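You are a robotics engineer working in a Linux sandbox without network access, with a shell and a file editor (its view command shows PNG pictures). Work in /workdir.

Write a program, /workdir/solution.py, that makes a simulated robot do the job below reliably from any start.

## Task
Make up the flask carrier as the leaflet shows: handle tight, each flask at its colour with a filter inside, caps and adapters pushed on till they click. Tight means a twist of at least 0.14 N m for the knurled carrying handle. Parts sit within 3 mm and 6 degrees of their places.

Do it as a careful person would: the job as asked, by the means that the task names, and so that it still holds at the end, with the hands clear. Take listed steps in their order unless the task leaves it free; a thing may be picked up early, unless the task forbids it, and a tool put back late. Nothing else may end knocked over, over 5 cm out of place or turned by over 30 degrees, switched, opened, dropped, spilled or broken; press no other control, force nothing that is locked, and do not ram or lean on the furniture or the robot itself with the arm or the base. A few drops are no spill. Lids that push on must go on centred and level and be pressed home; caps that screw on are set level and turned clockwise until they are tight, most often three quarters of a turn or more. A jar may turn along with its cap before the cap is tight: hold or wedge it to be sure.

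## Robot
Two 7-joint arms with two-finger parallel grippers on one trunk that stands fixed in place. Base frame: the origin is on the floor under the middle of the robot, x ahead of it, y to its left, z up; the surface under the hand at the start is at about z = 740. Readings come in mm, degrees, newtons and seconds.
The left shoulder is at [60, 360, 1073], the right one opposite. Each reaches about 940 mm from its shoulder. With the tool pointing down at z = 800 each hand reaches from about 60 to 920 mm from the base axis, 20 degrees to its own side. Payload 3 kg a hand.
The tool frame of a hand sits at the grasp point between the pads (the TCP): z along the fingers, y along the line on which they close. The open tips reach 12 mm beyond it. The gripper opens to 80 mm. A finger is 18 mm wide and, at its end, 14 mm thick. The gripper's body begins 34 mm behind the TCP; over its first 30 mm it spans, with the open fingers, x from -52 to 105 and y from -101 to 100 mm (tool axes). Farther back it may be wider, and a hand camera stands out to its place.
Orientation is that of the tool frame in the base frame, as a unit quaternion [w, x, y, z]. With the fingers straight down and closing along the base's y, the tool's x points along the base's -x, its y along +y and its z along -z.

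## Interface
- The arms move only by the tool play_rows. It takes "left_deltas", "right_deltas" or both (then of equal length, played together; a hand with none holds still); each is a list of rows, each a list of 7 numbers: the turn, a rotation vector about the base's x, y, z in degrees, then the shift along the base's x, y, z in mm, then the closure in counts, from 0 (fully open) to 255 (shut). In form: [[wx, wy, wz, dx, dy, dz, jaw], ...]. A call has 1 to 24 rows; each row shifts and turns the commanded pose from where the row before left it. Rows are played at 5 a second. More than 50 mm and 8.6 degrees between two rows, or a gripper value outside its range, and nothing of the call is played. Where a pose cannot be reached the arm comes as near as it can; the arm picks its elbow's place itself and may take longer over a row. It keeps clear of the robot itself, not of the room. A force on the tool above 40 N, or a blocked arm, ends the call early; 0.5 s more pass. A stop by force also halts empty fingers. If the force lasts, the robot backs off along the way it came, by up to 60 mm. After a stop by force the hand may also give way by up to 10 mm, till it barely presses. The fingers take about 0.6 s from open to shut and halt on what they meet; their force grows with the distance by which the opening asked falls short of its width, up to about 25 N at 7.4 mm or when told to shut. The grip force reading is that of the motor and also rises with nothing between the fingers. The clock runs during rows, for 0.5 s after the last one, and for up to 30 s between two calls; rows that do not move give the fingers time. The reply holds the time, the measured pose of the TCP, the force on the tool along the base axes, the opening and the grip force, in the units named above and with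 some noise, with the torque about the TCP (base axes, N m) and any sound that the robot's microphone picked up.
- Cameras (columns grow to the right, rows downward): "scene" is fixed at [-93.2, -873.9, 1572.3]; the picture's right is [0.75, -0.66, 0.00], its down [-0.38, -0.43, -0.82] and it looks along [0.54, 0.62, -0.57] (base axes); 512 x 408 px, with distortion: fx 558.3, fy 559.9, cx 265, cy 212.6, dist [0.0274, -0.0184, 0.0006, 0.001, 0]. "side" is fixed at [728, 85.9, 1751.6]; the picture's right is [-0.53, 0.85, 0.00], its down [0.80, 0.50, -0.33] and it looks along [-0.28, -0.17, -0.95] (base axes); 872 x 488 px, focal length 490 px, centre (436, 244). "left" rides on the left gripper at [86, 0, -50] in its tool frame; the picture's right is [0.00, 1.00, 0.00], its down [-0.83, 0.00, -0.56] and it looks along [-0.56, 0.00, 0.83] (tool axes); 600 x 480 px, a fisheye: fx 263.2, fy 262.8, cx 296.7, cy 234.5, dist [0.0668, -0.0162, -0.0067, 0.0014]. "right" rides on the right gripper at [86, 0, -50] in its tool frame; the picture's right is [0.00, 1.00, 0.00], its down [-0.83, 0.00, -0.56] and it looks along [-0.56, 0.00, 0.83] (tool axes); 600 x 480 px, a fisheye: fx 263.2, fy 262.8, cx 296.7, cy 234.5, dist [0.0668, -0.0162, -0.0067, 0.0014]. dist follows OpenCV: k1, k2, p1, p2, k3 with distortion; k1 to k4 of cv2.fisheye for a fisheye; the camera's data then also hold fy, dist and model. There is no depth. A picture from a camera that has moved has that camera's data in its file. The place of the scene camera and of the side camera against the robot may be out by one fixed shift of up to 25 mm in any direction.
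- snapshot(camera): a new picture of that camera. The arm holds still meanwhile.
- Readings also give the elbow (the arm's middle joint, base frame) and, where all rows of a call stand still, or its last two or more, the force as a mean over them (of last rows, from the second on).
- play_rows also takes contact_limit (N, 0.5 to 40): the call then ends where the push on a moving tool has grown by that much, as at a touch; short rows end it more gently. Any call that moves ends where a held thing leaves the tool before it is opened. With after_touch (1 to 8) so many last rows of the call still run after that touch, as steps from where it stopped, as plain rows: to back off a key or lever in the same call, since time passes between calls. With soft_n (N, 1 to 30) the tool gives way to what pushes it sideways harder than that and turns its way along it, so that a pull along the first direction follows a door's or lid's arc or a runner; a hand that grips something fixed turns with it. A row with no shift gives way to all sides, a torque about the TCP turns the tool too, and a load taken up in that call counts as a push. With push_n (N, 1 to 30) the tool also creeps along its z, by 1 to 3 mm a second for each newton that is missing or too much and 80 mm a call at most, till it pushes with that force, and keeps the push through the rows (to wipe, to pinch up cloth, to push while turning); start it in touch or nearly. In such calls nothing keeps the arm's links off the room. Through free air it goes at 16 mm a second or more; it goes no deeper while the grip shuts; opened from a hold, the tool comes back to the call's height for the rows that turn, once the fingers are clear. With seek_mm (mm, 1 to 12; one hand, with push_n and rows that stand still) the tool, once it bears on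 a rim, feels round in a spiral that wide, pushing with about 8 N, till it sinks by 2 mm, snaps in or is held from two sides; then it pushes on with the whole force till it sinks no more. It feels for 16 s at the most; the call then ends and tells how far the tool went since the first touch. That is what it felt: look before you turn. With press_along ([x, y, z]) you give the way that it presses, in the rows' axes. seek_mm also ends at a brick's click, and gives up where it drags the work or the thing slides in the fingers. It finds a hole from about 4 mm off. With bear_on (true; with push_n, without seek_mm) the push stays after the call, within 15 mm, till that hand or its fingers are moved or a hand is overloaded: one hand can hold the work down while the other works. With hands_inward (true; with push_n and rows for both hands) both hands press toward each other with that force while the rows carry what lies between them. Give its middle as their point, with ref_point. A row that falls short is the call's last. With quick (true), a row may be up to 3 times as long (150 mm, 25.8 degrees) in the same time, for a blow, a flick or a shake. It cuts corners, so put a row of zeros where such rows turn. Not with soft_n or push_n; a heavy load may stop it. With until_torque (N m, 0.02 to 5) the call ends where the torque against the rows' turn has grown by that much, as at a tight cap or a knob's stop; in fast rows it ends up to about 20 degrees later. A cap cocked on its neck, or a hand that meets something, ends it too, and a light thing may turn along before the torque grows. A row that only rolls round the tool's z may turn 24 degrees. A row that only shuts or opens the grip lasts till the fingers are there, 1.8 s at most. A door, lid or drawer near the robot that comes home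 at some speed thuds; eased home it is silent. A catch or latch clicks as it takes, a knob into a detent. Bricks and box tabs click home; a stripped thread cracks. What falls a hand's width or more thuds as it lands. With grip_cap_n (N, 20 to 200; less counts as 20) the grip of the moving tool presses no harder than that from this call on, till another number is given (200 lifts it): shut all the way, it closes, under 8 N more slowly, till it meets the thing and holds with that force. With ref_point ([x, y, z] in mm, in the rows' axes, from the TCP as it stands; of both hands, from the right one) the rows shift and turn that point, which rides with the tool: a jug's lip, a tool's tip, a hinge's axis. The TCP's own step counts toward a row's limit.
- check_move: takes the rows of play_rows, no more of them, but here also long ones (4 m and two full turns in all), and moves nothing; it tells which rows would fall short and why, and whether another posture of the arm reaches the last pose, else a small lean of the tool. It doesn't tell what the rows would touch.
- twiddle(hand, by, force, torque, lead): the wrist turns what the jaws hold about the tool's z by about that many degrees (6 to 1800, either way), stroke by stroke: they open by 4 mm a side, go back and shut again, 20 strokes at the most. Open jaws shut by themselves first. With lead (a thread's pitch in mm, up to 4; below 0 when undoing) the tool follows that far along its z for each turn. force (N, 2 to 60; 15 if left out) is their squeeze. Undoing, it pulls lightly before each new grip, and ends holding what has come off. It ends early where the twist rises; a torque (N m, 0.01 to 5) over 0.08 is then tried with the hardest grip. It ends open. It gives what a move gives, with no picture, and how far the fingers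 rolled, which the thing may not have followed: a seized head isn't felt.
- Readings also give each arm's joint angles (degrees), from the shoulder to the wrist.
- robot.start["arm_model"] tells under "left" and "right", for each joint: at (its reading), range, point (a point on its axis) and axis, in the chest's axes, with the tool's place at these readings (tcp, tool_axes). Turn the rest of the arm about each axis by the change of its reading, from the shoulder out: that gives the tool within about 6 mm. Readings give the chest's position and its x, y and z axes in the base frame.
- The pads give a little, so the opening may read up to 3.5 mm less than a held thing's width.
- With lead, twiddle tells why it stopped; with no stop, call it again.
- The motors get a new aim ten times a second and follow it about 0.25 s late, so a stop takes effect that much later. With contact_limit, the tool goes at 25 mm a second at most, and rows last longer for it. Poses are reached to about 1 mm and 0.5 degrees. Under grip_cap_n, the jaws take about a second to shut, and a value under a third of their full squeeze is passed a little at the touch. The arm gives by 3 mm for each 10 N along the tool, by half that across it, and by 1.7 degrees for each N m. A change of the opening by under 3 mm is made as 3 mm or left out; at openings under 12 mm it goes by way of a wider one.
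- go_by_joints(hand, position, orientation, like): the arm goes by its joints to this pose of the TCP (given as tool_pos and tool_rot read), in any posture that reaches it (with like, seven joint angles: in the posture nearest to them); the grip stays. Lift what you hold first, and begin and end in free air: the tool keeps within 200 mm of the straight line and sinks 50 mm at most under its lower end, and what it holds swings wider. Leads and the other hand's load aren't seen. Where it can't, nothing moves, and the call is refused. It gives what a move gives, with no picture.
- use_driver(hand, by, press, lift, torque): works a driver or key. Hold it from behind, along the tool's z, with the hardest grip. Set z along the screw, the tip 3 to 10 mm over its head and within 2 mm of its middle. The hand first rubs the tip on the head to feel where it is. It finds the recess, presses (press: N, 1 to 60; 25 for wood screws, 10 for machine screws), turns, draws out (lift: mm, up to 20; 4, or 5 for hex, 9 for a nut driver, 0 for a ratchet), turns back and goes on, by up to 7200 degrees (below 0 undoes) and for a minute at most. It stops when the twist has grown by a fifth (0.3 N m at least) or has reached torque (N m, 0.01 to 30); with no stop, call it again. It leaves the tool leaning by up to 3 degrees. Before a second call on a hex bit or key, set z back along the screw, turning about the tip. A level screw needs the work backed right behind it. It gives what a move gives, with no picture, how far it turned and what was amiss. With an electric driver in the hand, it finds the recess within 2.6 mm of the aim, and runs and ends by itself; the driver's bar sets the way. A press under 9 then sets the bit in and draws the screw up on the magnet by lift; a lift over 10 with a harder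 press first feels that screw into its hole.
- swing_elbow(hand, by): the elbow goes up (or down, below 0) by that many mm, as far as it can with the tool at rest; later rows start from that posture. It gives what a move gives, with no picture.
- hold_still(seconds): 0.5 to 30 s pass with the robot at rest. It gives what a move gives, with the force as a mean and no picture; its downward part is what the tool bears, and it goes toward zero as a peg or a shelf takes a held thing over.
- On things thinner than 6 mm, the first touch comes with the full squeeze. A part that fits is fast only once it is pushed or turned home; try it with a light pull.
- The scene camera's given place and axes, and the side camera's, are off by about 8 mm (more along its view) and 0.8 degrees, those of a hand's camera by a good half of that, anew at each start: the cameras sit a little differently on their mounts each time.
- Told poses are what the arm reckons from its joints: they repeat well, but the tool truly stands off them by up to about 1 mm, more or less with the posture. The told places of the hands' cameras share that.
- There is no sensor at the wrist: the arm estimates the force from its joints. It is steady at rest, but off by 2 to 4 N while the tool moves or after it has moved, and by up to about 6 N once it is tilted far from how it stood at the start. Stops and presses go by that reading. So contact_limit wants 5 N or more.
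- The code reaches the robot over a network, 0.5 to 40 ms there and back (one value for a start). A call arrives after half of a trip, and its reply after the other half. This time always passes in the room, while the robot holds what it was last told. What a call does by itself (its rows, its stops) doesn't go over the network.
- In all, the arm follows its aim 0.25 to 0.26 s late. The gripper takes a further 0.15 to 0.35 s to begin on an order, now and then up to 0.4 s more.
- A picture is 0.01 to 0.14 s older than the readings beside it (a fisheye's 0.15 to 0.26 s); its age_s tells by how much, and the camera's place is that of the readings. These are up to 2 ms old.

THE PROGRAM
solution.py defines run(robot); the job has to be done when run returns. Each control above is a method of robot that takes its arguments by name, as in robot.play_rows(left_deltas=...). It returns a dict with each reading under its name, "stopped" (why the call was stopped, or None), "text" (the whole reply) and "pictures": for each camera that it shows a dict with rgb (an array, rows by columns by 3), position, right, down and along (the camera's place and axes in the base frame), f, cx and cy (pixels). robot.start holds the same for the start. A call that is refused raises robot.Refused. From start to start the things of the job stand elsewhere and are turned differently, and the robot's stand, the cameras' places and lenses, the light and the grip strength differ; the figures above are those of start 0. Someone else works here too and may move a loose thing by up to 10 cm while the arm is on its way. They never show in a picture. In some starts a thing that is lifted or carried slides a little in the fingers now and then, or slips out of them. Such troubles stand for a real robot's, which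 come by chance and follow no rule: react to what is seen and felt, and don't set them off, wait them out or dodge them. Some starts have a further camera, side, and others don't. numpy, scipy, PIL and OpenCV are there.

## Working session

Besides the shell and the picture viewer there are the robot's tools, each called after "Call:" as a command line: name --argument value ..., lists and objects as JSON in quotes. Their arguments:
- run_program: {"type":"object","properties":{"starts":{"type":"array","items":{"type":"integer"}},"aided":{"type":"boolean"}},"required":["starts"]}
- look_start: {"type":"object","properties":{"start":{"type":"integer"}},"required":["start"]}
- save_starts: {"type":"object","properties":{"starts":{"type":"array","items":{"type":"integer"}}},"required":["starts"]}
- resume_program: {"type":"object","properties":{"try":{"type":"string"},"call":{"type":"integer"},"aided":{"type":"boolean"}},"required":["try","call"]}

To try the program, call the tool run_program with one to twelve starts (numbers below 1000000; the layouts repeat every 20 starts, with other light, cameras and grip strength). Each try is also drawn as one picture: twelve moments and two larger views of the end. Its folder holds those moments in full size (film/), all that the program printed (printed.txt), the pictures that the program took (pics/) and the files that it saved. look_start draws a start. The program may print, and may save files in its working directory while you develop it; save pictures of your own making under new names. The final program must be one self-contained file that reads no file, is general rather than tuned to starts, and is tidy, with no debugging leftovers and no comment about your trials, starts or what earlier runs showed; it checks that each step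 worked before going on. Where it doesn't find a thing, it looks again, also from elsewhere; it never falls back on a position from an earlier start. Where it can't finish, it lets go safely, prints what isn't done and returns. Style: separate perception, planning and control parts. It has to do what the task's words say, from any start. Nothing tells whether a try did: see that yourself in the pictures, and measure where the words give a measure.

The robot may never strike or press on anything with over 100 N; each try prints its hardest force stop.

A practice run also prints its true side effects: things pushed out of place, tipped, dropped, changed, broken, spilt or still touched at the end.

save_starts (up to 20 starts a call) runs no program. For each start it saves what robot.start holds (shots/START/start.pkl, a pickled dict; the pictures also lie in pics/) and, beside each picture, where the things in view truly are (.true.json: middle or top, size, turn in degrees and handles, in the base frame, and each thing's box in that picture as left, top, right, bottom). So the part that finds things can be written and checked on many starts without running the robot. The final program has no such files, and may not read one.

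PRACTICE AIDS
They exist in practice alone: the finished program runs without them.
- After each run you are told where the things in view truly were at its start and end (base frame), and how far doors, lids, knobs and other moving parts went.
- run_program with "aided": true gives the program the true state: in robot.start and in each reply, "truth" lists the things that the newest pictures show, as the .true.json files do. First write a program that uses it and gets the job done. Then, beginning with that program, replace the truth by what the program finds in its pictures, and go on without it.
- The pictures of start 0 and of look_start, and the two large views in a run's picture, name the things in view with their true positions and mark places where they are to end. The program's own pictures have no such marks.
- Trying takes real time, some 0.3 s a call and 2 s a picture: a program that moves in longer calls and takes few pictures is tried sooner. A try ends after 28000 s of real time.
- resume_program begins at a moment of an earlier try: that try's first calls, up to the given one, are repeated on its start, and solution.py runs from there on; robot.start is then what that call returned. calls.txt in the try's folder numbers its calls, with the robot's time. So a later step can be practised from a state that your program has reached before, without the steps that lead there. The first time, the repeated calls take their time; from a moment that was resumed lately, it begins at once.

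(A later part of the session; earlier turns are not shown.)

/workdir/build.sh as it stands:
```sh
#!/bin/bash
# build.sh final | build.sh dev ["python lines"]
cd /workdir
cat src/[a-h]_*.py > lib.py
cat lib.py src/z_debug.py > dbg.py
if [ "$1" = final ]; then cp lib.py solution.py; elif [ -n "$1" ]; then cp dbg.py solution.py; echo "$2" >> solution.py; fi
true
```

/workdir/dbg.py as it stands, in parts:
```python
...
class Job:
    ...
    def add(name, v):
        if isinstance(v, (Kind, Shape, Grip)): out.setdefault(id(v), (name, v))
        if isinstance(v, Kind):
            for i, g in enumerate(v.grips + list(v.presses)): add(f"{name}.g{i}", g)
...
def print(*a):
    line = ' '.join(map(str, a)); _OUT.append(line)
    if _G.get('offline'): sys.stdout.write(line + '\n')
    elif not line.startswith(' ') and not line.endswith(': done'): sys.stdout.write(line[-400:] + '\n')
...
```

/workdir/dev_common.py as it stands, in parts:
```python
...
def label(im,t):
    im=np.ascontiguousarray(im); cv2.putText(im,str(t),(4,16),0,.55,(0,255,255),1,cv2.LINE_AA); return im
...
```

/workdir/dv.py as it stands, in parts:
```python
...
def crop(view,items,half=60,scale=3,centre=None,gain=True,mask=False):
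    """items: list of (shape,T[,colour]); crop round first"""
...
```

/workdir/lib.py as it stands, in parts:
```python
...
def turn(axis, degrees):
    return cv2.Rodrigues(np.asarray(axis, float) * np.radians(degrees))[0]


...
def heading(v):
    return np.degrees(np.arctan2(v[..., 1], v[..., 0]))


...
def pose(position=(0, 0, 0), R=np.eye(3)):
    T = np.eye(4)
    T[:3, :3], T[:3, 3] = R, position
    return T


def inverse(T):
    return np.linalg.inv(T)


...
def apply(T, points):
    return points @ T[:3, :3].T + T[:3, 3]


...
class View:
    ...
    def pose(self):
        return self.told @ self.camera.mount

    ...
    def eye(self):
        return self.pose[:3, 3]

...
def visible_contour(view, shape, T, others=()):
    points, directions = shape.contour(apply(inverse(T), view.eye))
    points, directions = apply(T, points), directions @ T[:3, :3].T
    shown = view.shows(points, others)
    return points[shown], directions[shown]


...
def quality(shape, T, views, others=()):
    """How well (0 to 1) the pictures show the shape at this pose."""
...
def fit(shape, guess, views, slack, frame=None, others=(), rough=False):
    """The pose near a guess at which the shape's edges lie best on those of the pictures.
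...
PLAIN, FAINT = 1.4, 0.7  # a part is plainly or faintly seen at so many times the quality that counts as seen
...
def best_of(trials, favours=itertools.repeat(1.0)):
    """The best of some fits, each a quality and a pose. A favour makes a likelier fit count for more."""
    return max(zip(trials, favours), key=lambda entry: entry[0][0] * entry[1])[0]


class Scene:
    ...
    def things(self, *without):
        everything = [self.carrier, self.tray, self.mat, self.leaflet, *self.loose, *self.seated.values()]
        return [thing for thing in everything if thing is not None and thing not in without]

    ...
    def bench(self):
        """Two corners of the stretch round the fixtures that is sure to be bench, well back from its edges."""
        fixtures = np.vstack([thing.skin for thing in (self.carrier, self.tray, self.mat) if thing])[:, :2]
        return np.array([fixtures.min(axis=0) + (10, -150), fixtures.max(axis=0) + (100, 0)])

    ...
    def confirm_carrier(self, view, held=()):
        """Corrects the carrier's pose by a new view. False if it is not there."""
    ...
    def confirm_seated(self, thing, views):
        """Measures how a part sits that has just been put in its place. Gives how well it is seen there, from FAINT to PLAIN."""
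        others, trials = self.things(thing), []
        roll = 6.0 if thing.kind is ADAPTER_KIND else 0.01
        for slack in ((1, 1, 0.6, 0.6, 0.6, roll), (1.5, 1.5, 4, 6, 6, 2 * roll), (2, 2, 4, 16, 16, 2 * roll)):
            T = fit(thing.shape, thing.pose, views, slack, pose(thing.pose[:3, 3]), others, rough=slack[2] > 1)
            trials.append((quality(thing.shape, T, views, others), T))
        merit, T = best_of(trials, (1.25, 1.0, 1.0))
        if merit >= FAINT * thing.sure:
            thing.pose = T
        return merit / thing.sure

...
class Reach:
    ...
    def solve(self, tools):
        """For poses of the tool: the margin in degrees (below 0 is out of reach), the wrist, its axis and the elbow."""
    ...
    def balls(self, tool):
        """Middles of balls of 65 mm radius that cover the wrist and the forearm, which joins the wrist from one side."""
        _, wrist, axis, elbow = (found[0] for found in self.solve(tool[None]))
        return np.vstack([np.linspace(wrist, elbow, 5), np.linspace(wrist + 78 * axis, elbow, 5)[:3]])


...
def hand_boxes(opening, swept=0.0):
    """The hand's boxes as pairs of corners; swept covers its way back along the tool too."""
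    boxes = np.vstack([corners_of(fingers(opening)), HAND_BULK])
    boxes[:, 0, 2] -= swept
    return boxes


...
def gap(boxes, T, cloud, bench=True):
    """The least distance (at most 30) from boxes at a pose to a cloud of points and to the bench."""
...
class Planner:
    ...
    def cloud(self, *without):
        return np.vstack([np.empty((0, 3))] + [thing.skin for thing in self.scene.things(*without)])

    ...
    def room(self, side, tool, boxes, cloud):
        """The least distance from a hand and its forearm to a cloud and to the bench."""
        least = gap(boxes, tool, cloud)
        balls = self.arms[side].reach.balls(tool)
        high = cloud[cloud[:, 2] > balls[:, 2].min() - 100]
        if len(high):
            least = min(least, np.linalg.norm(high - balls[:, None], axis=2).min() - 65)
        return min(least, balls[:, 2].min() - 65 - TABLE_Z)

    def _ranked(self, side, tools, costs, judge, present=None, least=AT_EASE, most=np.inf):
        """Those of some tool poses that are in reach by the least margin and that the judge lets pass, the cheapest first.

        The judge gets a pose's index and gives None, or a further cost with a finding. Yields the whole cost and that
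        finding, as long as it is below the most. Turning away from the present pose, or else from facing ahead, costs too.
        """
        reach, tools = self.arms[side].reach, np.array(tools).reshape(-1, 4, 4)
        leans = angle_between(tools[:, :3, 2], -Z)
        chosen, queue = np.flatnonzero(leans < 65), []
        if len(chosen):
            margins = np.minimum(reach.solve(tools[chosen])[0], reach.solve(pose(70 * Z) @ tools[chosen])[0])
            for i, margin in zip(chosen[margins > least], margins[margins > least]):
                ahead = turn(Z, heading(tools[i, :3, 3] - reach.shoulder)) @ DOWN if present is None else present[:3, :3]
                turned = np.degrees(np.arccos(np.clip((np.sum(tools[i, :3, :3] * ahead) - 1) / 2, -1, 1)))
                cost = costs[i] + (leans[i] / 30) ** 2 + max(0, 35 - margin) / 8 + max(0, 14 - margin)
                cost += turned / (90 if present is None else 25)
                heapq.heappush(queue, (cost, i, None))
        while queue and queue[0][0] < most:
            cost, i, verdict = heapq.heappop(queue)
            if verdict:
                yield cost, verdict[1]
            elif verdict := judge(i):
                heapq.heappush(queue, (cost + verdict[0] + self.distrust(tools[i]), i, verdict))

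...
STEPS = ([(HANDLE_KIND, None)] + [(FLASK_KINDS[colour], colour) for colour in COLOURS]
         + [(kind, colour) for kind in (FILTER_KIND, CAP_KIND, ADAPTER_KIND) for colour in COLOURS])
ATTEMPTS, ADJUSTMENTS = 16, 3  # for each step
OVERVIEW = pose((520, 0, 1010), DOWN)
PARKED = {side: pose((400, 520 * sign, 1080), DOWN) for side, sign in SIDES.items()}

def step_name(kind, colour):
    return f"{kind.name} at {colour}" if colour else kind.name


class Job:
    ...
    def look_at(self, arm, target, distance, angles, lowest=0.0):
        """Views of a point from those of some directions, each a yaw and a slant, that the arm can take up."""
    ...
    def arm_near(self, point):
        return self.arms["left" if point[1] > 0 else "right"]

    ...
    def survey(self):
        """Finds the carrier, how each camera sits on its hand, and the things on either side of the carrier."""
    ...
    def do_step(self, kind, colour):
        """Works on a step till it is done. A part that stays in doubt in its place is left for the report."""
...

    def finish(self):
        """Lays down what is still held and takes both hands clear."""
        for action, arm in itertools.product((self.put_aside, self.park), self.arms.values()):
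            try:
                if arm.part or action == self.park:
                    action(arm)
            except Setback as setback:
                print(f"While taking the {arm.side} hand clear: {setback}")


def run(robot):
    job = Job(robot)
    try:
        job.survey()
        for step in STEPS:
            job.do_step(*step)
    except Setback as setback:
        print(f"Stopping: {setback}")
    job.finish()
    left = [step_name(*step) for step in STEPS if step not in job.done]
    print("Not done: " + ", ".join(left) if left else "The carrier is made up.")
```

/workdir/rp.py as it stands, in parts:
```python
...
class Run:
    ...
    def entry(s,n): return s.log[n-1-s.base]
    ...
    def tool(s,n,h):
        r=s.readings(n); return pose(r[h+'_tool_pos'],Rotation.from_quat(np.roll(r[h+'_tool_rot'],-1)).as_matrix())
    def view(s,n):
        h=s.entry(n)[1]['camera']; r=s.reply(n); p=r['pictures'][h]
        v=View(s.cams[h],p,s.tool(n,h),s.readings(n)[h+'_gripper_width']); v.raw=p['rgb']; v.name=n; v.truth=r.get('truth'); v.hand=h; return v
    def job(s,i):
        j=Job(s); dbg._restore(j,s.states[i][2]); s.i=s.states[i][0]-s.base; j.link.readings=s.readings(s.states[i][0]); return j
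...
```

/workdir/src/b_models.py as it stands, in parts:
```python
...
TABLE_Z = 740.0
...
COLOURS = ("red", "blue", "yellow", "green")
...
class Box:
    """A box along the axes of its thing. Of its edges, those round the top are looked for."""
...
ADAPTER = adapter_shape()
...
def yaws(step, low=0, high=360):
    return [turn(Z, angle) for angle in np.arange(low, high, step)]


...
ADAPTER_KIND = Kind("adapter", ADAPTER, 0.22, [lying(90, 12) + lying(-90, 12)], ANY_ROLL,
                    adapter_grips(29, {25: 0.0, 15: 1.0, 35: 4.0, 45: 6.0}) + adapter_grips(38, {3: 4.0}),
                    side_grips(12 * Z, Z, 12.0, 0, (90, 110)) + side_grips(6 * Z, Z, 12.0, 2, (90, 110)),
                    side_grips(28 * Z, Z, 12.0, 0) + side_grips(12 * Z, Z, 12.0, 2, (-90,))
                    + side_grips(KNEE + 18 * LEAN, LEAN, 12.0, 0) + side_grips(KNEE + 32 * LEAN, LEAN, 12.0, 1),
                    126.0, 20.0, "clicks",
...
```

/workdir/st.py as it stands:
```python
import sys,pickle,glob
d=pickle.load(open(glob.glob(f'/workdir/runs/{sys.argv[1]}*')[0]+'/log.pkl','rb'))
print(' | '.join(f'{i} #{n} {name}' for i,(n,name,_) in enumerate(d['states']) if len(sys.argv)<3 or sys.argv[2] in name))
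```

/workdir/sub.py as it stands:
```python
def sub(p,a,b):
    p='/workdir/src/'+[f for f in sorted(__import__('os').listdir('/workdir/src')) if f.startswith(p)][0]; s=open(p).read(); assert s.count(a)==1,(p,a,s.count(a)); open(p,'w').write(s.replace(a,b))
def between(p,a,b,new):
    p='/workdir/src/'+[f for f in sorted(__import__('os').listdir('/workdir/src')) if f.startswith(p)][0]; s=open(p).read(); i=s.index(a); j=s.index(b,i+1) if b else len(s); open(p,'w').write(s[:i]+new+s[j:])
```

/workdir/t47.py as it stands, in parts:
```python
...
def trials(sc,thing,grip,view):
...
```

```bash
cd /workdir && grep -A80 "state 15" runs/028_start104/debug.txt | cut -c1-200; python3 - <<'E'
from rp import *
R=Run('028_start104'); j=R.job(len(R.states)-1); sc=j.scene
th=sc.seated[ADAPTER_KIND,'red']; ims=[]
for n in [n for n in R.snaps if n>630]:
    v=R.view(n); pts,_=visible_contour(v,th.shape,th.pose,sc.things(th))
    if len(pts)<30: print(n,'-'); continue
    T=fit(th.shape,th.pose,[v],(1,1,.6,.6,.6,6),pose(th.pose[:3,3]),sc.things(th),rough=True)
    print(n,v.hand,len(pts),round(heading(T[:3,0]),1),round(quality(th.shape,T,[v],sc.things(th)),2),round(np.linalg.norm(v.eye-th.middle)))
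    ims.append(label(crop(v,[(th.shape,th.pose)],60,2.2,th.middle),str(n)))
cv2.imwrite('o.png',mosaic(ims[:20],5)[:,:,::-1])
E
```

```text
   #635 t969 == state 15: adapter at blue
   #635 t969 choose 1.1s right tilt 15 pt [ 0.  0. 43.] depth 0.0 open 30.0 yaw -3 lean 11 cost 4.1
   #639 t976 confirm True q 0.42 at [ 576.5 -166.5  789.1] tilt 3.9
   #647 t986 took w 12.0 F 26.0 right tilt 15 pt [ 0.  0. 43.] depth 0.0 open 30.0 yaw -4 lean 11 cost 3.8
   #651 t992 held q 0.69 moved [ 0.1 -0.1  0.1] at [495.9  19.4 974.5] tilt 0.3
   #651 t992 carrier True q 0.80 yaw 7.2 at [545.    6.8 758. ] tilt 0.0
   #651 t992 support cap q 0.46 at [498.2   1.1 862.6] tilt 0.1
   #653 t995 held q 0.59 moved [ 0.  -0.1  0. ] at [495.8  19.  942.3] tilt 0.2
   #653 t995 carrier True q 0.82 yaw 7.1 at [545.2   7.  758. ] tilt 0.0
   #653 t995 support cap q 0.45 at [498.3   1.4 862.6] tilt 0.1
   #668 t1012 [play_rows] stopped=None heard=snap
   #672 t1017 lower -0.1 True 933.3:0 931.3:0 929.9:1 927.5:1 925.5:1 923.5:1 921.8:4 918.4:4 917.3:3 915.2:7 914.2:10 913.7:12 913.6:13 910.3:11* 909.1:10 909.0:14 908.9:16 909.0:7 F [-0.8  1.2  7.1]
   #675 t1020 seated adapter 2.9 q 0.65 dz 0.1  at [496.   18.7 910.1] tilt 0.1
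   #675 t1020 == state 16: adapter at yellow
   #675 t1020 choose 0.9s right tilt 25 pt [ 0.  0. 44.] depth 0.0 open 30.0 yaw -3 lean 21 cost 3.5
   #679 t1027 confirm True q 0.53 at [ 638.  -170.6  789. ] tilt 3.8
   #687 t1037 took w 12.0 F 26.0 right tilt 25 pt [ 0.  0. 44.] depth 0.0 open 30.0 yaw -4 lean 21 cost 3.2
   #691 t1043 held q 0.75 moved [ 0.1 -0.2  0.1] at [592.1  30.1 975.4] tilt 0.1
   #691 t1043 carrier True q 0.79 yaw 7.2 at [545.5   7.1 758. ] tilt 0.0
   #691 t1043 support cap q 0.42 at [593.7  13.  862.5] tilt 0.3
   #693 t1046 held q 0.77 moved [ 0.1 -0.1  0. ] at [591.7  30.4 941.6] tilt 0.3
   #693 t1046 carrier True q 0.75 yaw 7.3 at [545.5   7.1 758. ] tilt 0.0
   #693 t1046 support cap q 0.43 at [593.7  12.7 862.5] tilt 0.3
   #711 t1066 [play_rows] stopped=None heard=snap
   #715 t1070 lower 0.1 True 934.4:1 931.8:2 929.7:2 928.9:2 926.1:2 924.3:2 922.2:5 921.3:7 917.2:4 916.0:7 915.0:10 914.5:12 914.1:14 910.6:12* 910.1:10 910.0:13 909.9:15 910.0:7 F [0.6 0.7 7.2]
   #718 t1074 seated adapter 2.9 q 0.64 dz 0.2  at [591.4  30.  910.2] tilt 0.1
   #718 t1074 == state 17: adapter at green
   #718 t1074 choose 0.9s right tilt 90 pt [ 0. 13. 60.] depth 4 open 30.0 yaw -25 lean 3 cost 29.8
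   #724 t1081 confirm True q 0.40 at [ 665.6 -306.4  749.4] tilt 85.0
   #732 t1093 took w 12.0 F 25.6 right tilt 90 pt [ 0. 13. 60.] depth 4 open 30.0 yaw -25 lean 2 cost 29.2
   #734 t1095 held q 0.62 moved [-1.4  0.3  3.9] at [ 667.3 -307.5  799.8] tilt 81.1
   #734 t1095 show None
   #734 t1095 hand_over False 0.0s
   #740 t1109 set_down True 0.8s at [510.8 121.5 748. ] tilt 90.0
   #740 t1109 == state 18: adapter at green
   #740 t1109 choose 0.5s left tilt 90 pt [ 0.  0. 12.] depth 7.5 open 30.0 yaw 45 lean 0 cost 21.3
   #750 t1127 confirm True q 0.39 at [507.5 123.4 748. ] tilt 90.0
   #758 t1138 took w 11.4 F 26.2 left tilt 90 pt [ 0.  0. 12.] depth 7.5 open 30.0 yaw 47 lean 0 cost 19.1
   #760 t1140 held q 0.27 moved [-0.1 -0.1  0.2] at [507.4 123.9 802. ] tilt 90.4
   #768 t1156 held q 0.46 moved [-0.1  0.1 -0.5] at [ 489.8   13.  1021.3] tilt 40.3
   #771 t1157 held q 0.46 moved [-0.  -0.   0.4] at [ 489.5   12.8 1021.1] tilt 40.4
   #771 t1157 show right tilt 25 pt [ 0.  0. 44.] depth 0.0 open 26.0 yaw 146 lean 49 cost 5.8
   #779 t1168 took w 12.0 F 25.8 right tilt 25 pt [ 0.  0. 44.] depth 0.0 open 26.0 yaw 146 lean 49 cost 5.8
   #783 t1171 held q 0.47 moved [-0.   0.   0.4] at [ 489.6   13.  1020.9] tilt 40.4
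   #784 t1173 hand_over True 1.4s
   #784 t1173 == state 19: adapter at green
   #789 t1181 held q 0.70 moved [-0.  -0.2 -0.1] at [650.7  39.1 974.6] tilt 0.2
   #789 t1181 carrier True q 0.78 yaw 7.2 at [545.7   7.1 758. ] tilt 0.0
   #789 t1181 support cap q 0.44 at [652.6  20.6 862.6] tilt 0.1
   #791 t1183 held q 0.75 moved [-0.1 -0.1 -0.1] at [650.2  38.4 942.9] tilt 0.2
   #791 t1183 carrier True q 0.78 yaw 7.3 at [545.7   7.2 758. ] tilt 0.0
   #791 t1183 support cap q 0.48 at [652.6  20.5 862.6] tilt 0.1
   #808 t1203 [play_rows] stopped=None heard=snap
   #812 t1208 lower 0.7 True 934.3:1 932.2:2 930.4:2 928.1:2 926.1:2 924.5:3 922.7:6 919.6:5 916.9:5 916.2:9 915.9:9 915.6:10 915.1:12 914.9:14 914.5:15 910.6:12* 910.6:13 910.5:15 910.5:16 910.5:10 F
   #816 t1212 seated adapter 3.1 q 0.67 dz 0.6  at [651.5  38.  910.7] tilt 0.3
   #822 t1218 seated adapter 2.5 q 0.55 dz 0.6  at [651.5  38.4 910.7] tilt 0.2
The carrier is made up.
   #824 t1222 end cpu 111
635 right 89 7.7 0.51 159
639 -
651 right 94 7.9 0.56 161
653 right 92 7.8 0.57 144
675 right 93 6.2 0.58 168
679 -
691 right 94 8.8 0.57 212
693 right 95 8.3 0.58 204
718 right 94 7.9 0.58 224
721 -
724 -
734 -
746 -
750 -
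760 -
767 left 79 8.1 0.36 181
768 right 94 -0.1 0.35 258
770 left 79 8.2 0.34 181
771 right 94 -0.5 0.43 234
782 right 94 -2.5 0.48 191
783 left 76 6.4 0.42 237
789 right 95 0.8 0.44 260
791 -
816 right 95 2.0 0.37 270
819 -
822 -
```

View /workdir/o.png

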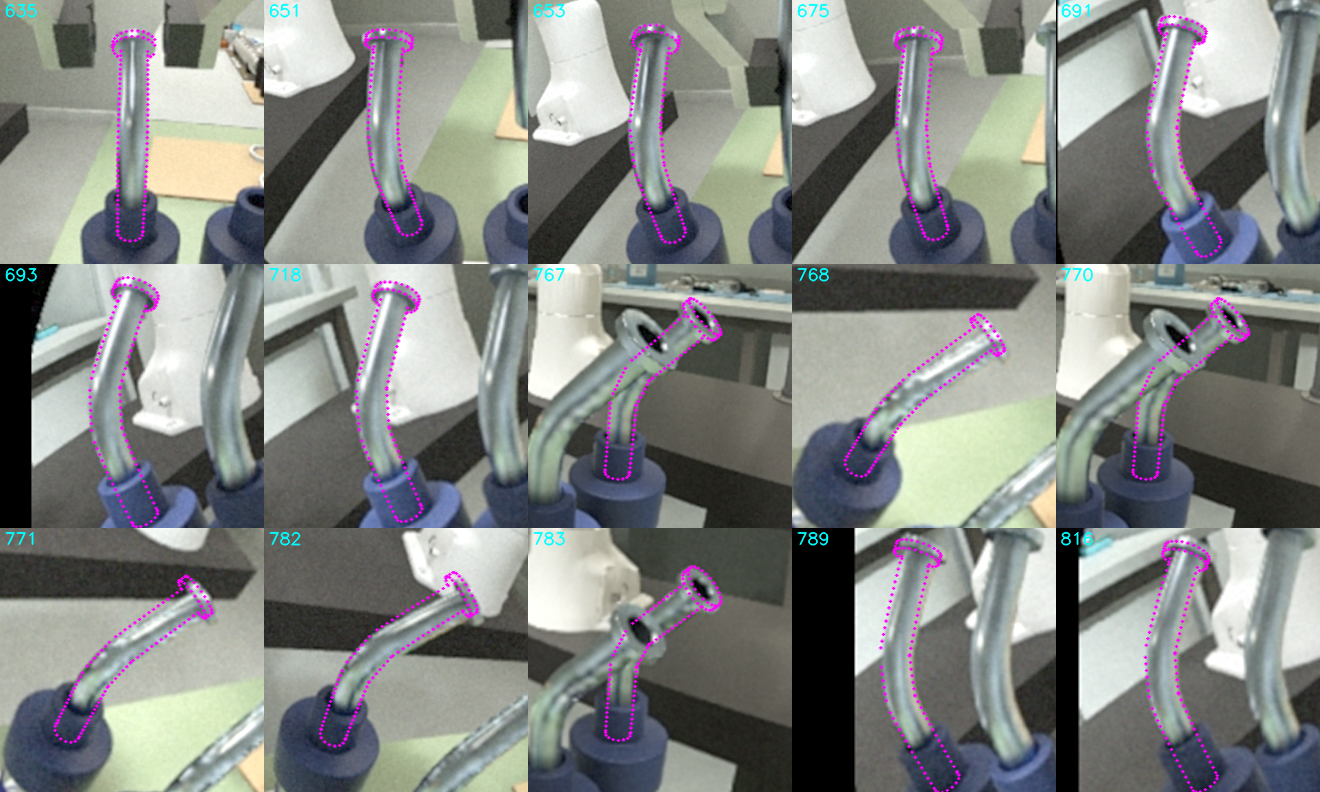

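```bash
cd /workdir && cat > fk.py <<'E'
from rp import *
def fk(model,q,chest):
    P=np.array(model['point'],float);A=np.array(model['axis'],float);at=np.array(model['at'],float)
    T=np.eye(4);pts=[];axs=[]
    for i in range(7):
        p=apply(T,P[i]);a=T[:3,:3]@A[i];pts.append(p+chest);axs.append(a)
        Rm=turn(A[i],q[i]-at[i]);T=T@pose(P[i]-Rm@P[i],Rm)
    return np.array(pts),np.array(axs),apply(T,np.array(model['tcp']))+chest
E
python3 - <<'E'
from fk import *
R=Run('028_start104'); j=R.job(17); sc=j.scene; th=sc.seated[ADAPTER_KIND,'red']; cl=th.skin
for n in range(733,768):
    nm,k,r=R.entry(n)
    if nm!='play_rows': continue
    h='left' if 'left_deltas' in k else 'right'
    pts,axs,tcp=fk(R.start['arm_model'][h],r[h+'_joint angles'],np.array(R.start['chest position']))
    T=R.tool(n,h); m,w,ax,e=j.arms[h].reach.solve(T[None])
    d=cl-pts[5]; kk=np.argmin(np.linalg.norm(d,axis=1)); a5=axs[4]; a6=axs[5]
    balls=j.arms[h].reach.balls(T)
    print(n,h,len(k[h+'_deltas']),T[:3,3].round(),'wrist',pts[5].round(),'model',w[0].round(),'elb',pts[3].round(),e[0].round(),'near',np.round([d[kk]@np.cross(a6,a5),d[kk]@a6,d[kk]@a5]),'ballgap',round(np.linalg.norm(cl-balls[:,None],axis=2).min()-65),'hand',round(gap(hand_boxes(30),T,cl,False)),r[h+'_wrist_force'])
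E
```

```text
733 right 7 [ 679. -297.  809.] wrist [ 596. -249. 1012.] model [ 585. -303. 1014.] elb [ 267. -140. 1196.] [ 304. -327. 1287.] near [ 229.  125. -153.] ballgap 209 hand 30 [0.4, 1.3, -1.7]
736 right 24 [509. 158. 976.] wrist [ 410.  175. 1178.] model [ 436.  149. 1188.] elb [  99.  -63. 1202.] [ 194. -147. 1281.] near [263. -71.  -9.] ballgap 201 hand 30 [0.3, 0.6, 1.9]
737 right 9 [516. 140. 792.] wrist [417. 158. 992.] model [ 453.  125. 1007.] elb [ 106.  -41. 1125.] [ 244. -132. 1218.] near [ 97. -94.  -6.] ballgap 48 hand 30 [1.0, 1.3, -0.7]
738 right 6 [516. 138. 762.] wrist [417. 157. 962.] model [453. 123. 977.] elb [ 110.  -39. 1110.] [ 246. -124. 1201.] near [  72. -102.  -16.] ballgap 29 hand 30 [0.1, 0.6, 0.4]
739 right 3 [516. 138. 762.] wrist [417. 157. 963.] model [453. 123. 977.] elb [ 110.  -39. 1110.] [ 246. -124. 1201.] near [  72. -102.  -16.] ballgap 29 hand 30 [0.3, 0.5, 0.8]
740 right 5 [509. 156. 819.] wrist [ 410.  173. 1020.] model [ 446.  141. 1034.] elb [ 103.  -42. 1135.] [ 236. -131. 1225.] near [127. -99.  -3.] ballgap 77 hand 30 [0.8, -0.3, -0.2]
742 right 24 [ 403. -504. 1080.] wrist [ 334. -448. 1286.] model [ 323. -466. 1286.] elb [  19. -229. 1369.] [ -23. -310. 1385.] near [411. 411. -36.] ballgap 472 hand 30 [0.8, 1.4, 0.4]
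743 right 2 [ 400. -521. 1080.] wrist [ 333. -465. 1287.] model [ 320. -485. 1287.] elb [  25. -237. 1373.] [ -25. -326. 1386.] near [423. 416. -49.] ballgap 488 hand 30 [0.5, 0.6, 0.8]
745 left 13 [510. 120. 845.] wrist [ 472.  199. 1052.] model [ 432.  159. 1052.] elb [ 282.  438. 1299.] [ 206.  274. 1352.] near [  26. -100. -173.] ballgap 102 hand 30 [0.7, 0.6, 0.3]
748 left 24 [468. 130. 897.] wrist [ 384.  153. 1104.] model [ 390.  168. 1104.] elb [ 119.  254. 1376.] [ 143.  296. 1382.] near [ -25. -115. -168.] ballgap 149 hand 17 [0.4, -0.4, 0.5]
749 left 6 [476. 112. 814.] wrist [ 388.  113. 1021.] model [ 397.  150. 1021.] elb [ 148.  172. 1325.] [ 204.  255. 1346.] near [ -4. -85. -83.] ballgap 80 hand 24 [0.5, 0.4, 0.1]
751 left 3 [474. 112. 814.] wrist [ 386.  113. 1021.] model [ 394.  148. 1021.] elb [ 146.  172. 1326.] [ 200.  250. 1347.] near [ -2. -85. -84.] ballgap 79 hand 23 [0.9, -0.7, 0.0]
752 left 4 [473. 112. 782.] wrist [384. 107. 988.] model [398. 159. 988.] elb [ 160.  156. 1307.] [ 233.  259. 1331.] near [ 13. -79. -57.] ballgap 73 hand 26 [-0.2, 0.0, -0.3]
753 left 2 [473. 112. 782.] wrist [384. 106. 989.] model [398. 158. 989.] elb [ 159.  155. 1307.] [ 232.  257. 1331.] near [ 13. -78. -57.] ballgap 72 hand 26 [0.0, -0.5, 0.4]
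754 left 2 [473. 112. 781.] wrist [386. 107. 988.] model [394. 149. 988.] elb [ 161.  156. 1306.] [ 223.  241. 1330.] near [ 11. -79. -55.] ballgap 65 hand 26 [0.2, -0.5, -0.2]
755 left 2 [473. 112. 782.] wrist [384. 106. 989.] model [398. 158. 989.] elb [ 159.  155. 1307.] [ 232.  258. 1331.] near [ 13. -78. -57.] ballgap 72 hand 26 [0.1, -0.8, 0.1]
756 left 6 [473. 111. 753.] wrist [385. 100. 959.] model [398. 157. 960.] elb [ 172.  140. 1287.] [ 250.  246. 1313.] near [ 25. -72. -31.] ballgap 64 hand 28 [0.1, -0.9, -0.4]
757 left 2 [473. 112. 754.] wrist [386. 102. 961.] model [394. 149. 961.] elb [ 173.  142. 1289.] [ 241.  233. 1313.] near [ 21. -74. -32.] ballgap 57 hand 30 [0.6, -1.4, -1.1]
758 left 3 [473. 112. 754.] wrist [386. 102. 961.] model [394. 149. 961.] elb [ 173.  142. 1289.] [ 241.  233. 1313.] near [ 21. -74. -32.] ballgap 57 hand 30 [0.6, -1.3, -1.0]
759 left 7 [473. 112. 808.] wrist [ 386.  113. 1015.] model [ 394.  149. 1015.] elb [ 149.  171. 1324.] [ 204.  249. 1344.] near [  1. -83. -82.] ballgap 77 hand 26 [0.9, 0.0, -1.0]
762 left 24 [ 495.   68. 1000.] wrist [ 515.  203. 1179.] model [ 488.  158. 1206.] elb [ 284.  510. 1257.] [ 177.  328. 1376.] near [-224.  -37. -192.] ballgap 225 hand 30 [0.3, -0.5, -1.6]
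763 left 13 [ 519.   18. 1000.] wrist [ 586.  194. 1122.] model [ 565.  147. 1178.] elb [ 348.  506. 1119.] [ 239.  297. 1338.] near [-263.   -4.  -94.] ballgap 219 hand 30 [1.4, 0.0, -2.3]
765 right 22 [ 483.  -81. 1092.] wrist [ 370. -204. 1242.] model [ 370. -204. 1242.] elb [  29. -324. 1396.] [  34. -336. 1398.] near [247. -63. 269.] ballgap 306 hand 30 [-1.0, 0.2, 0.5]
766 right 3 [ 487.  -68. 1076.] wrist [ 375. -190. 1229.] model [ 373. -192. 1226.] elb [  46. -323. 1397.] [  64. -361. 1399.] near [218. -62. 268.] ballgap 285 hand 30 [-1.2, -0.1, 2.1]
```

```bash
cd /workdir && grep -n -B2 -A12 "^HAND_BODY" src/b_models.py; python3 - <<'E'
from fk import *
R=Run('028_start104'); j=R.job(17); sc=j.scene; th=sc.seated[ADAPTER_KIND,'red']; cl=th.skin
tip=cl[cl[:,2]>945].mean(axis=0); print(tip)
for n in range(736,764):
    nm,k,r=R.entry(n)
    if nm!='play_rows': continue
    h='left' if 'left_deltas' in k else 'right'
    T=R.tool(n-1,h); out=[]
    for row in k[h+'_deltas']:
        T=pose(T[:3,3]+row[3:6],turn(row[:3],1)@T[:3,:3]); p=apply(inverse(T),tip)
        if np.hypot(p[0],p[1])<135 and p[2]<30: out.append(p.round().astype(int).tolist())
    print(n,h,out)
E
```

```text
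174-FLANGE = Shape(ADAPTER.solids[-1:], spacing=1.5)
175-END_FOR_END = pose(KNEE) @ pose(R=turn(unit(LEAN - Z), 180)) @ pose(-KNEE)  # only the flange tells these two apart
176:HAND_BODY = [Box((-22, 22), (-102, 102), (-45, -34)), Box((-31, 31), (-102, 102), (-100, -45)),
177-             Box((-52, -30), (-20, 20), (-88, -44)), Box((25, 80), (-14, 14), (-102, -68)),
178-             Box((-48, 48), (-55, 55), (-260, -97))]
179-HAND_CAMERA = Box((72, 112), (-22, 22), (-90, -48))
180-HAND_CAMERA_AT = np.array([86.0, 0.0, -50.0])
181-
182-
183-def pad_edges(opening, half=8.85, back=-5.5, tip=9.2, thick=8.4):
184-    """Points on the crisp edges of the two black pads, and their directions, in the tool frame."""
185-    lines = np.array([[(half, 1, tip), (half, thick + 2, tip)], [(-half, 0, back), (-half, thick - 1, back)],
186-                      [(half, thick, back + 1), (half, thick, tip - 1)],
187-                      [(1 - half, thick, back), (half - 1, thick, back)]]) + opening / 2 * Y
188-    lines = np.vstack([lines, lines * (1, -1, 1)])
[435.   23.8 948.4]
736 right [[127, -7, 29]]
737 right []
738 right []
739 right []
740 right []
742 right []
743 right []
745 left [[-84, -102, -94], [-74, -98, -103], [-74, -98, -103]]
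748 left [[-74, -98, -89], [-74, -98, -53], [-74, -98, -18], [-74, -98, -3], [-69, -100, -3], [-58, -106, -3], [-46, -111, -3], [-34, -114, -3], [-22, -116, -3], [-9, -117, -3], [3, -116, -3], [15, -115, -3], [26, -112, -4], [37, -108, -4], [48, -103, -4], [58, -97, -4], [67, -90, -4], [76, -83, -4], [83, -74, -4], [90, -65, -4], [96, -56, -4], [98, -52, -4], [98, -52, -17], [98, -52, -52]]
749 left [[99, -51, -86], [99, -51, -121], [99, -51, -135], [95, -42, -135], [91, -33, -135], [91, -33, -135]]
751 left [[91, -33, -135], [90, -32, -135], [90, -32, -135]]
752 left [[91, -32, -142], [91, -32, -160], [90, -32, -167], [90, -32, -167]]
753 left [[90, -32, -167], [90, -32, -167]]
754 left [[90, -32, -167], [90, -32, -167]]
755 left [[90, -32, -167], [90, -32, -167]]
756 left [[90, -32, -170], [90, -32, -177], [90, -32, -184], [90, -32, -192], [90, -32, -195], [90, -32, -195]]
757 left [[90, -32, -195], [90, -32, -195]]
758 left [[92, -32, -194], [92, -32, -194], [92, -32, -194]]
759 left [[92, -32, -189], [92, -32, -178], [92, -32, -167], [91, -32, -156], [91, -32, -144], [91, -32, -140], [91, -32, -140]]
762 left [[96, -42, -140], [100, -51, -140], [100, -51, -127], [99, -51, -94], [99, -51, -60], [99, -51, -27], [99, -51, 6]]
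763 left []
```

View /workdir/runs/028_start104/film.png

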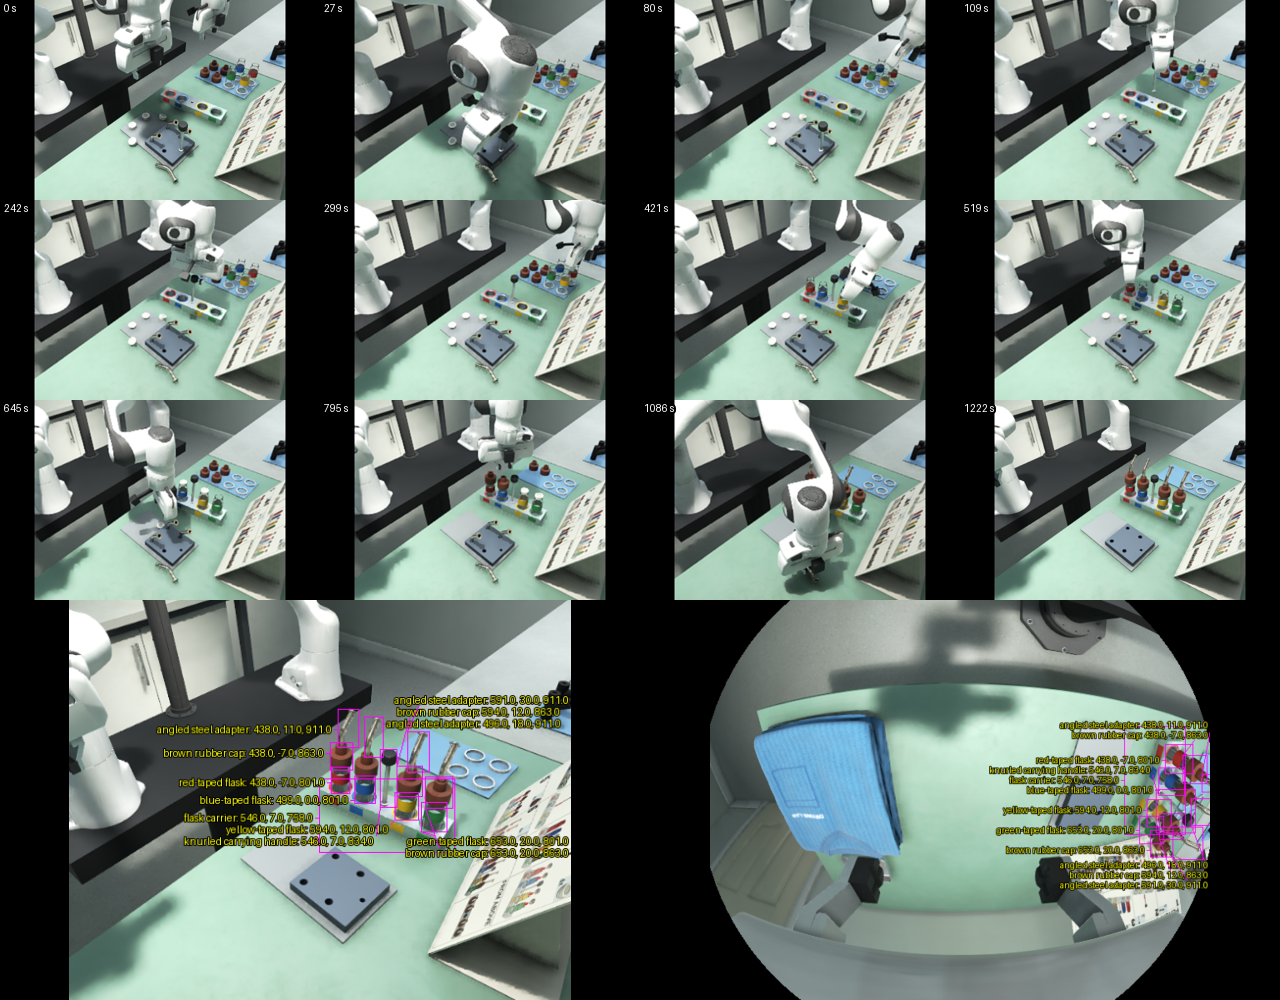

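```bash
cd /workdir && ls runs/028_start104/film && python3 - <<'E'
import cv2,glob,numpy as np
fs=sorted(glob.glob('runs/028_start104/film/*.png'))
ims=[cv2.imread(fs[i]) for i in (1,6,8,10)]
print([i.shape for i in ims])
ims=[cv2.resize(i,None,fx=1.5,fy=1.5,interpolation=cv2.INTER_CUBIC) for i in ims]
cv2.imwrite('o.png',np.vstack([np.hstack(ims[:2]),np.hstack(ims[2:])]))
E
```

```text
00_0s.png
01_27s.png
02_80s.png
03_109s.png
04_242s.png
05_299s.png
06_421s.png
07_519s.png
08_645s.png
09_795s.png
10_1086s.png
11_1222s.png
[(400, 640, 3), (400, 640, 3), (400, 640, 3), (400, 640, 3)]
```

View /workdir/o.png

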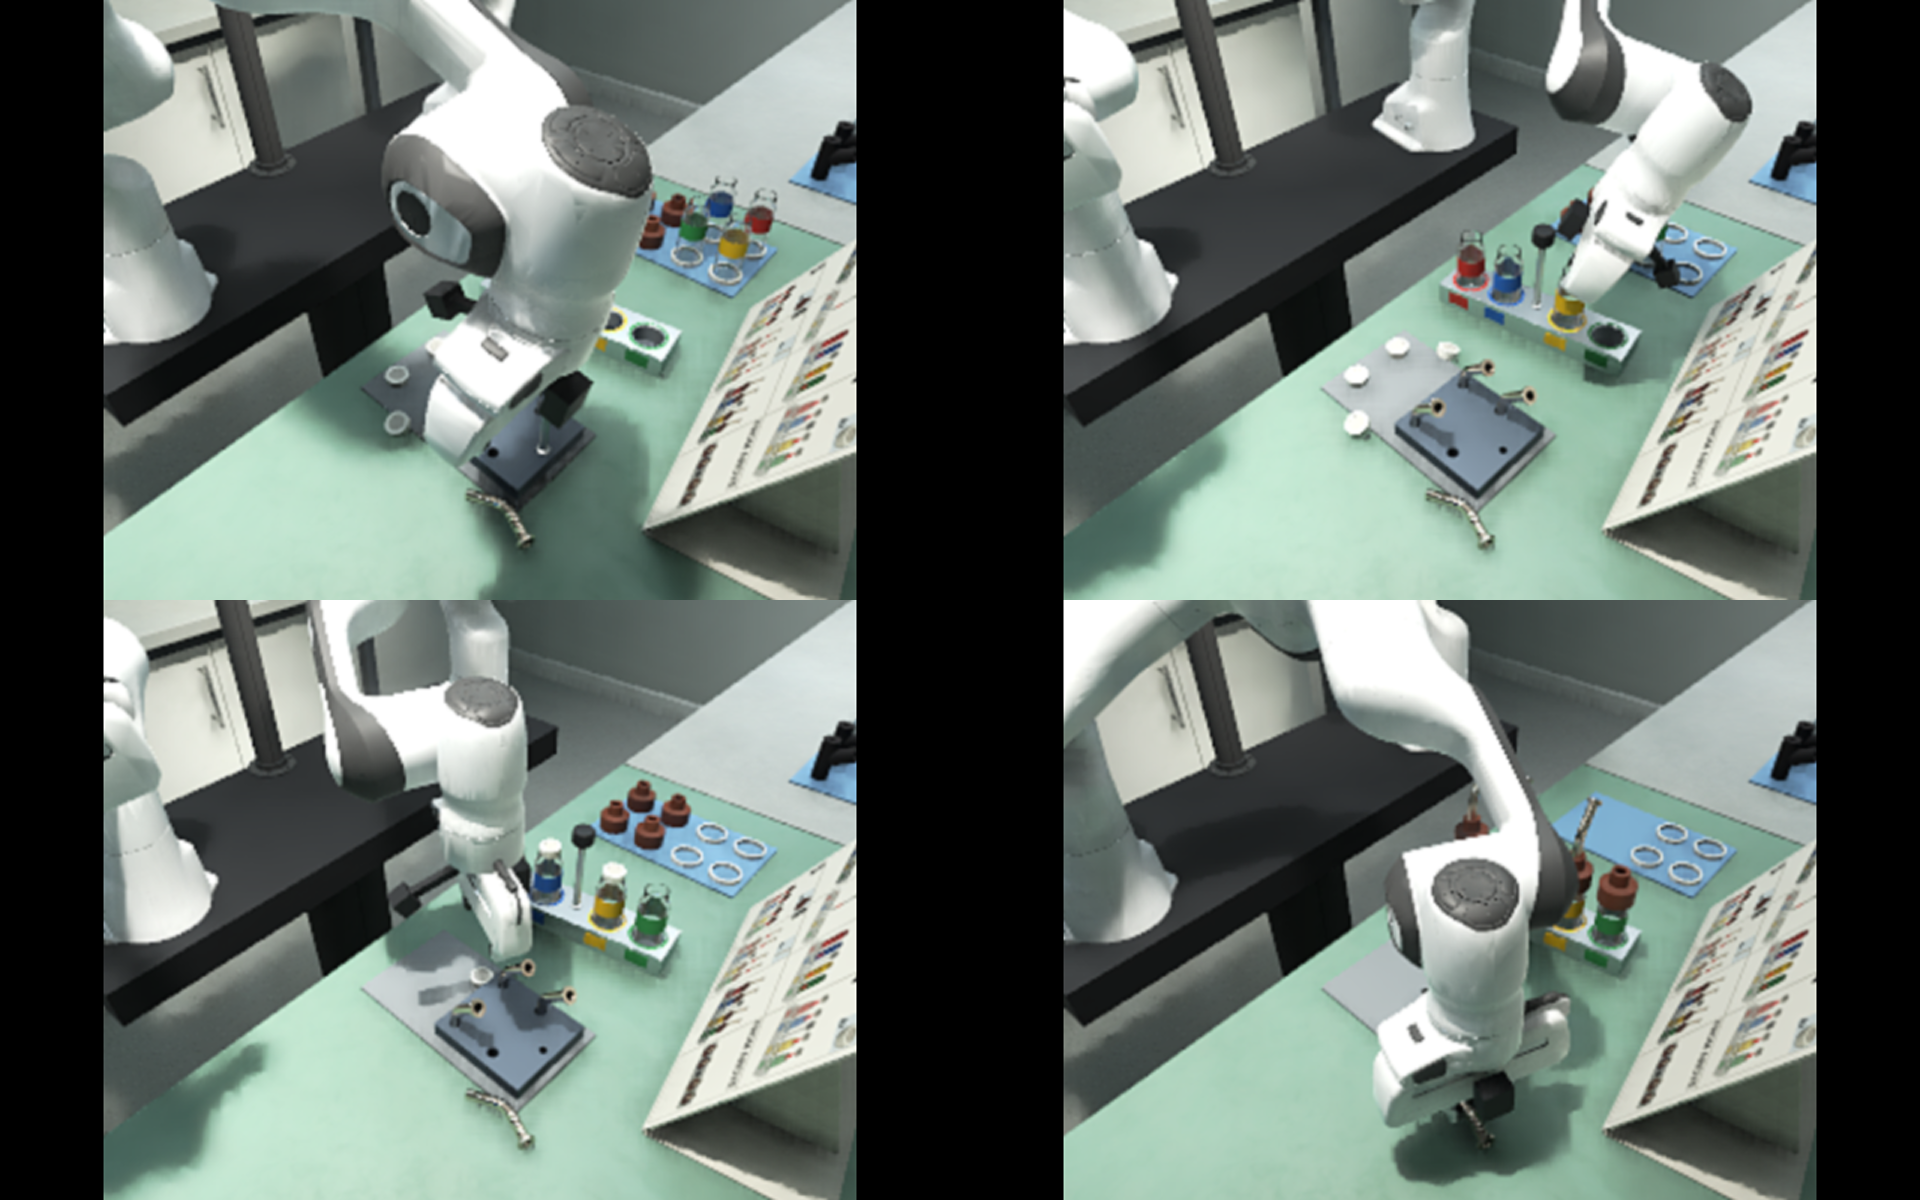

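```bash
cd /workdir && cat src/a_geometry.py | sed -n 1,106p | grep -n -A6 "def wrap\|def yaws\|def heading" ; cat > e2.py <<'E'
from sub import *
sub('b_','''             Box((-48, 48), (-55, 55), (-260, -97))]''','''             Box((-48, 48), (-55, 55), (-260, -97)), Box((-30, 30), (-95, -55), (-152, -97))]''')
between('e_','''        """The least distance from a hand and its forearm to a cloud and to the bench."""''','''    def _ranked''','''        """The least distance from a hand and its forearm to a cloud and to the bench.

        The arm picks its own posture, so it counts as a tight fit if the wrist would touch when swung round the tool.
        """
        def clearance(balls):
            high = cloud[cloud[:, 2] > balls[:, 2].min() - 100]
            return min(np.linalg.norm(high - balls[:, None], axis=2).min(initial=np.inf), balls[:, 2].min() - TABLE_Z) - 65
        forearm = self.arms[side].reach.balls(tool)
        swung = np.vstack([apply(tool @ pose(R=turn(Z, angle)) @ inverse(tool), forearm[:2]) for angle in (-40, 40)])
        return min(gap(boxes, tool, cloud), clearance(forearm), max(clearance(swung), 1.5))

''')
sub('e_','''        """Middles of balls of 65 mm radius that cover the wrist and the forearm, which joins the wrist from one side."""
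        _, wrist, axis, elbow = (found[0] for found in self.solve(tool[None]))
        return np.vstack([np.linspace(wrist, elbow, 5), np.linspace(wrist + 78 * axis, elbow, 5)[:3]])''',
'''        """Middles of balls of 65 mm radius: two across the wrist, and more along the forearm, which joins it from one side."""
        _, wrist, axis, elbow = (found[0] for found in self.solve(tool[None]))
        return np.linspace([wrist - 12 * axis, wrist + 78 * axis], [elbow, elbow], 5).reshape(-1, 3)[:-1]''')
between('d_','''        others, trials = self.things(thing), []
        roll = 6.0''','''        if merit >= FAINT''','''        others, trials, roll = self.things(thing), [], 6.0 if thing.kind is ADAPTER_KIND else 0.01
        guesses = [(thing.pose, (1, 1, 0.6, 0.6, 0.6, roll)), (thing.pose, (1.5, 1.5, 4, 6, 6, 2 * roll)),
                   (thing.pose, (2, 2, 4, 16, 16, 2 * roll))]
        if thing.kind is ADAPTER_KIND:
            turned = max((thing.pose @ pose(R=R) for R in yaws(6)), key=lambda T: quality(ADAPTER, T, views, others))
            guesses.append((turned, guesses[0][1]))
        for guess, slack in guesses:
            T = fit(thing.shape, guess, views, slack, pose(guess[:3, 3]), others, rough=slack[2] > 1)
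            trials.append((quality(thing.shape, T, views, others), T))
        merit, T = best_of(trials, (1.25, 1.0, 1.0, 1.15))
''')
sub('g_','''    def finish(self):''','''    def inspect(self):
        """Looks the adapters over, since one is easily turned by work beside it. Gives the steps that have come undone."""
        scene, undone = self.scene, []
        facing = heading(scene.carrier.pose[:3, 0]) % 180 - 90
        for colour in COLOURS:
            step, part = (ADAPTER_KIND, colour), scene.seated[ADAPTER_KIND, colour]
            views = self.look_at(self.arm_near(part.middle), part.middle, 180, [(facing, 35), (facing, 10)], 1000)
            if views:
                scene.confirm_carrier(views[-1])
                flaw = scene.flaw(part, colour) if scene.confirm_seated(part, views) >= FAINT else "it is not in its place"
                if flaw:
                    print(f"{step_name(*step)}: {flaw}")
                    self.done.discard(step)
                    undone.append(step)
                elif step in self.fastened:
                    self.done.add(step)
        return undone

    def make_up(self):
        """Does all the steps in their order, and again those that the inspections at the end find undone."""
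        self.survey()
        steps = STEPS
        for _ in range(INSPECTIONS):
            for step in steps:
                self.do_step(*step)
            if not (steps := self.inspect()):
                return

    def finish(self):''')
sub('g_','''        job.survey()
        for step in STEPS:
            job.do_step(*step)
''','''        job.make_up()
''')
sub('g_','''ATTEMPTS, ADJUSTMENTS = 16, 3  # for each step
''','''ATTEMPTS, ADJUSTMENTS = 16, 3  # for each step
INSPECTIONS = 3
''')
E
python3 e2.py && ./build.sh dev "pass" && python3 - <<'E'
from rp import *
import copy
R=Run('028_start104'); j=R.job(len(R.states)-1); sc=j.scene
th=sc.seated[ADAPTER_KIND,'red']; P=th.pose.copy()
for ns in ([691],[718],[768],[771,782],[789],[789,816]):
  for off in (0,-20,60):
    th.pose=P@pose(R=turn(Z,off)); s=sc.confirm_seated(th,[R.view(n) for n in ns]); print(ns,off,round(s,2),round(heading(th.pose[:3,0]),1),sc.flaw(th,'red'))
E
```

```text
46:def heading(v):
47-    return np.degrees(np.arctan2(v[..., 1], v[..., 0]))
48-
49-
50:def wrap(degrees, middle=0.0):
51-    return (degrees - middle + 180) % 360 - 180 + middle
52-
53-
54-def pose(position=(0, 0, 0), R=np.eye(3)):
55-    T = np.eye(4)
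56-    T[:3, :3], T[:3, 3] = R, position
[691] 0 2.58 8.8 None
[691] -20 2.6 8.5 None
[691] 60 2.58 8.8 None
[718] 0 2.64 7.9 None
[718] -20 2.67 7.6 None
[718] 60 2.64 7.9 None
[768] 0 1.71 -1.1 it is turned by -8 degrees
[768] -20 1.72 -1.4 it is turned by -9 degrees
[768] 60 1.71 -1.1 it is turned by -8 degrees
[771, 782] 0 2.02 -2.5 it is turned by -10 degrees
[771, 782] -20 2.0 -5.0 it is turned by -12 degrees
[771, 782] 60 2.03 -3.0 it is turned by -10 degrees
[789] 0 2.02 0.8 it is turned by -6 degrees
[789] -20 2.09 -6.2 it is turned by -14 degrees
[789] 60 2.07 -3.1 it is turned by -10 degrees
[789, 816] 0 1.91 0.3 it is turned by -7 degrees
[789, 816] -20 1.94 -4.7 it is turned by -12 degrees
[789, 816] 60 1.95 -2.5 it is turned by -10 degrees
```

```bash
cd /workdir && (OMP_NUM_THREADS=1 timeout 1500 python3 mock.py 13:17 -1 > m1.txt 2>&1; grep -E "^==|!!!|>>" m1.txt); python3 st.py 028_start104 adapter; ./build.sh dev "RESUME=('028_start104',19)"
```

```text
Still running in the background as job /tmp/bash_jobs.1000/cc3079a9c5e8 (pid 9967).
```

```bash
cat /tmp/bash_jobs.1000/cc3079a9c5e8/stdout; tail -3 /workdir/solution.py
```

```text
== 022_start42 seed -1: OK t 259 cpu 49
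== 017_start1 seed -1: OK t 309 cpu 58
== 019_start43 seed -1: OK t 185 cpu 23
== 019_start44 seed -1: OK t 160 cpu 15
== 018_start45 seed -1: OK t 154 cpu 13
== 017_start6 seed -1: OK t 189 cpu 25
  t66 !!! adapter hits fixture 28 [ 583. -264.  759.]
== 017_start7 seed -1: OK t 174 cpu 37
== 022_start48 seed -1: OK t 204 cpu 35
== 019_start49 seed -1: OK t 201 cpu 28
== 019_start50 seed -1: OK t 200 cpu 20
== 019_start52 seed -1: OK t 174 cpu 21
== 019_start51 seed -1: OK t 322 cpu 68
== 019_start54 seed -1: OK t 196 cpu 30
== 019_start53 seed -1: OK t 197 cpu 50
  t140 !!! reach left -3.5227710658867175 [ 481. -281. 1080.]
== 019_start55 seed -1: OK t 214 cpu 23
== 018_start40 seed -1: OK t 224 cpu 36
== 019_start56 seed -1: OK t 270 cpu 353
14 #592 adapter at red | 15 #635 adapter at blue | 16 #675 adapter at yellow | 17 #718 adapter at green | 18 #740 adapter at green | 19 #784 adapter at green
        print(traceback.format_exc())
    _say(f"end cpu {time.process_time() - t:.0f}"); _save()
RESUME=('028_start104',19)
```

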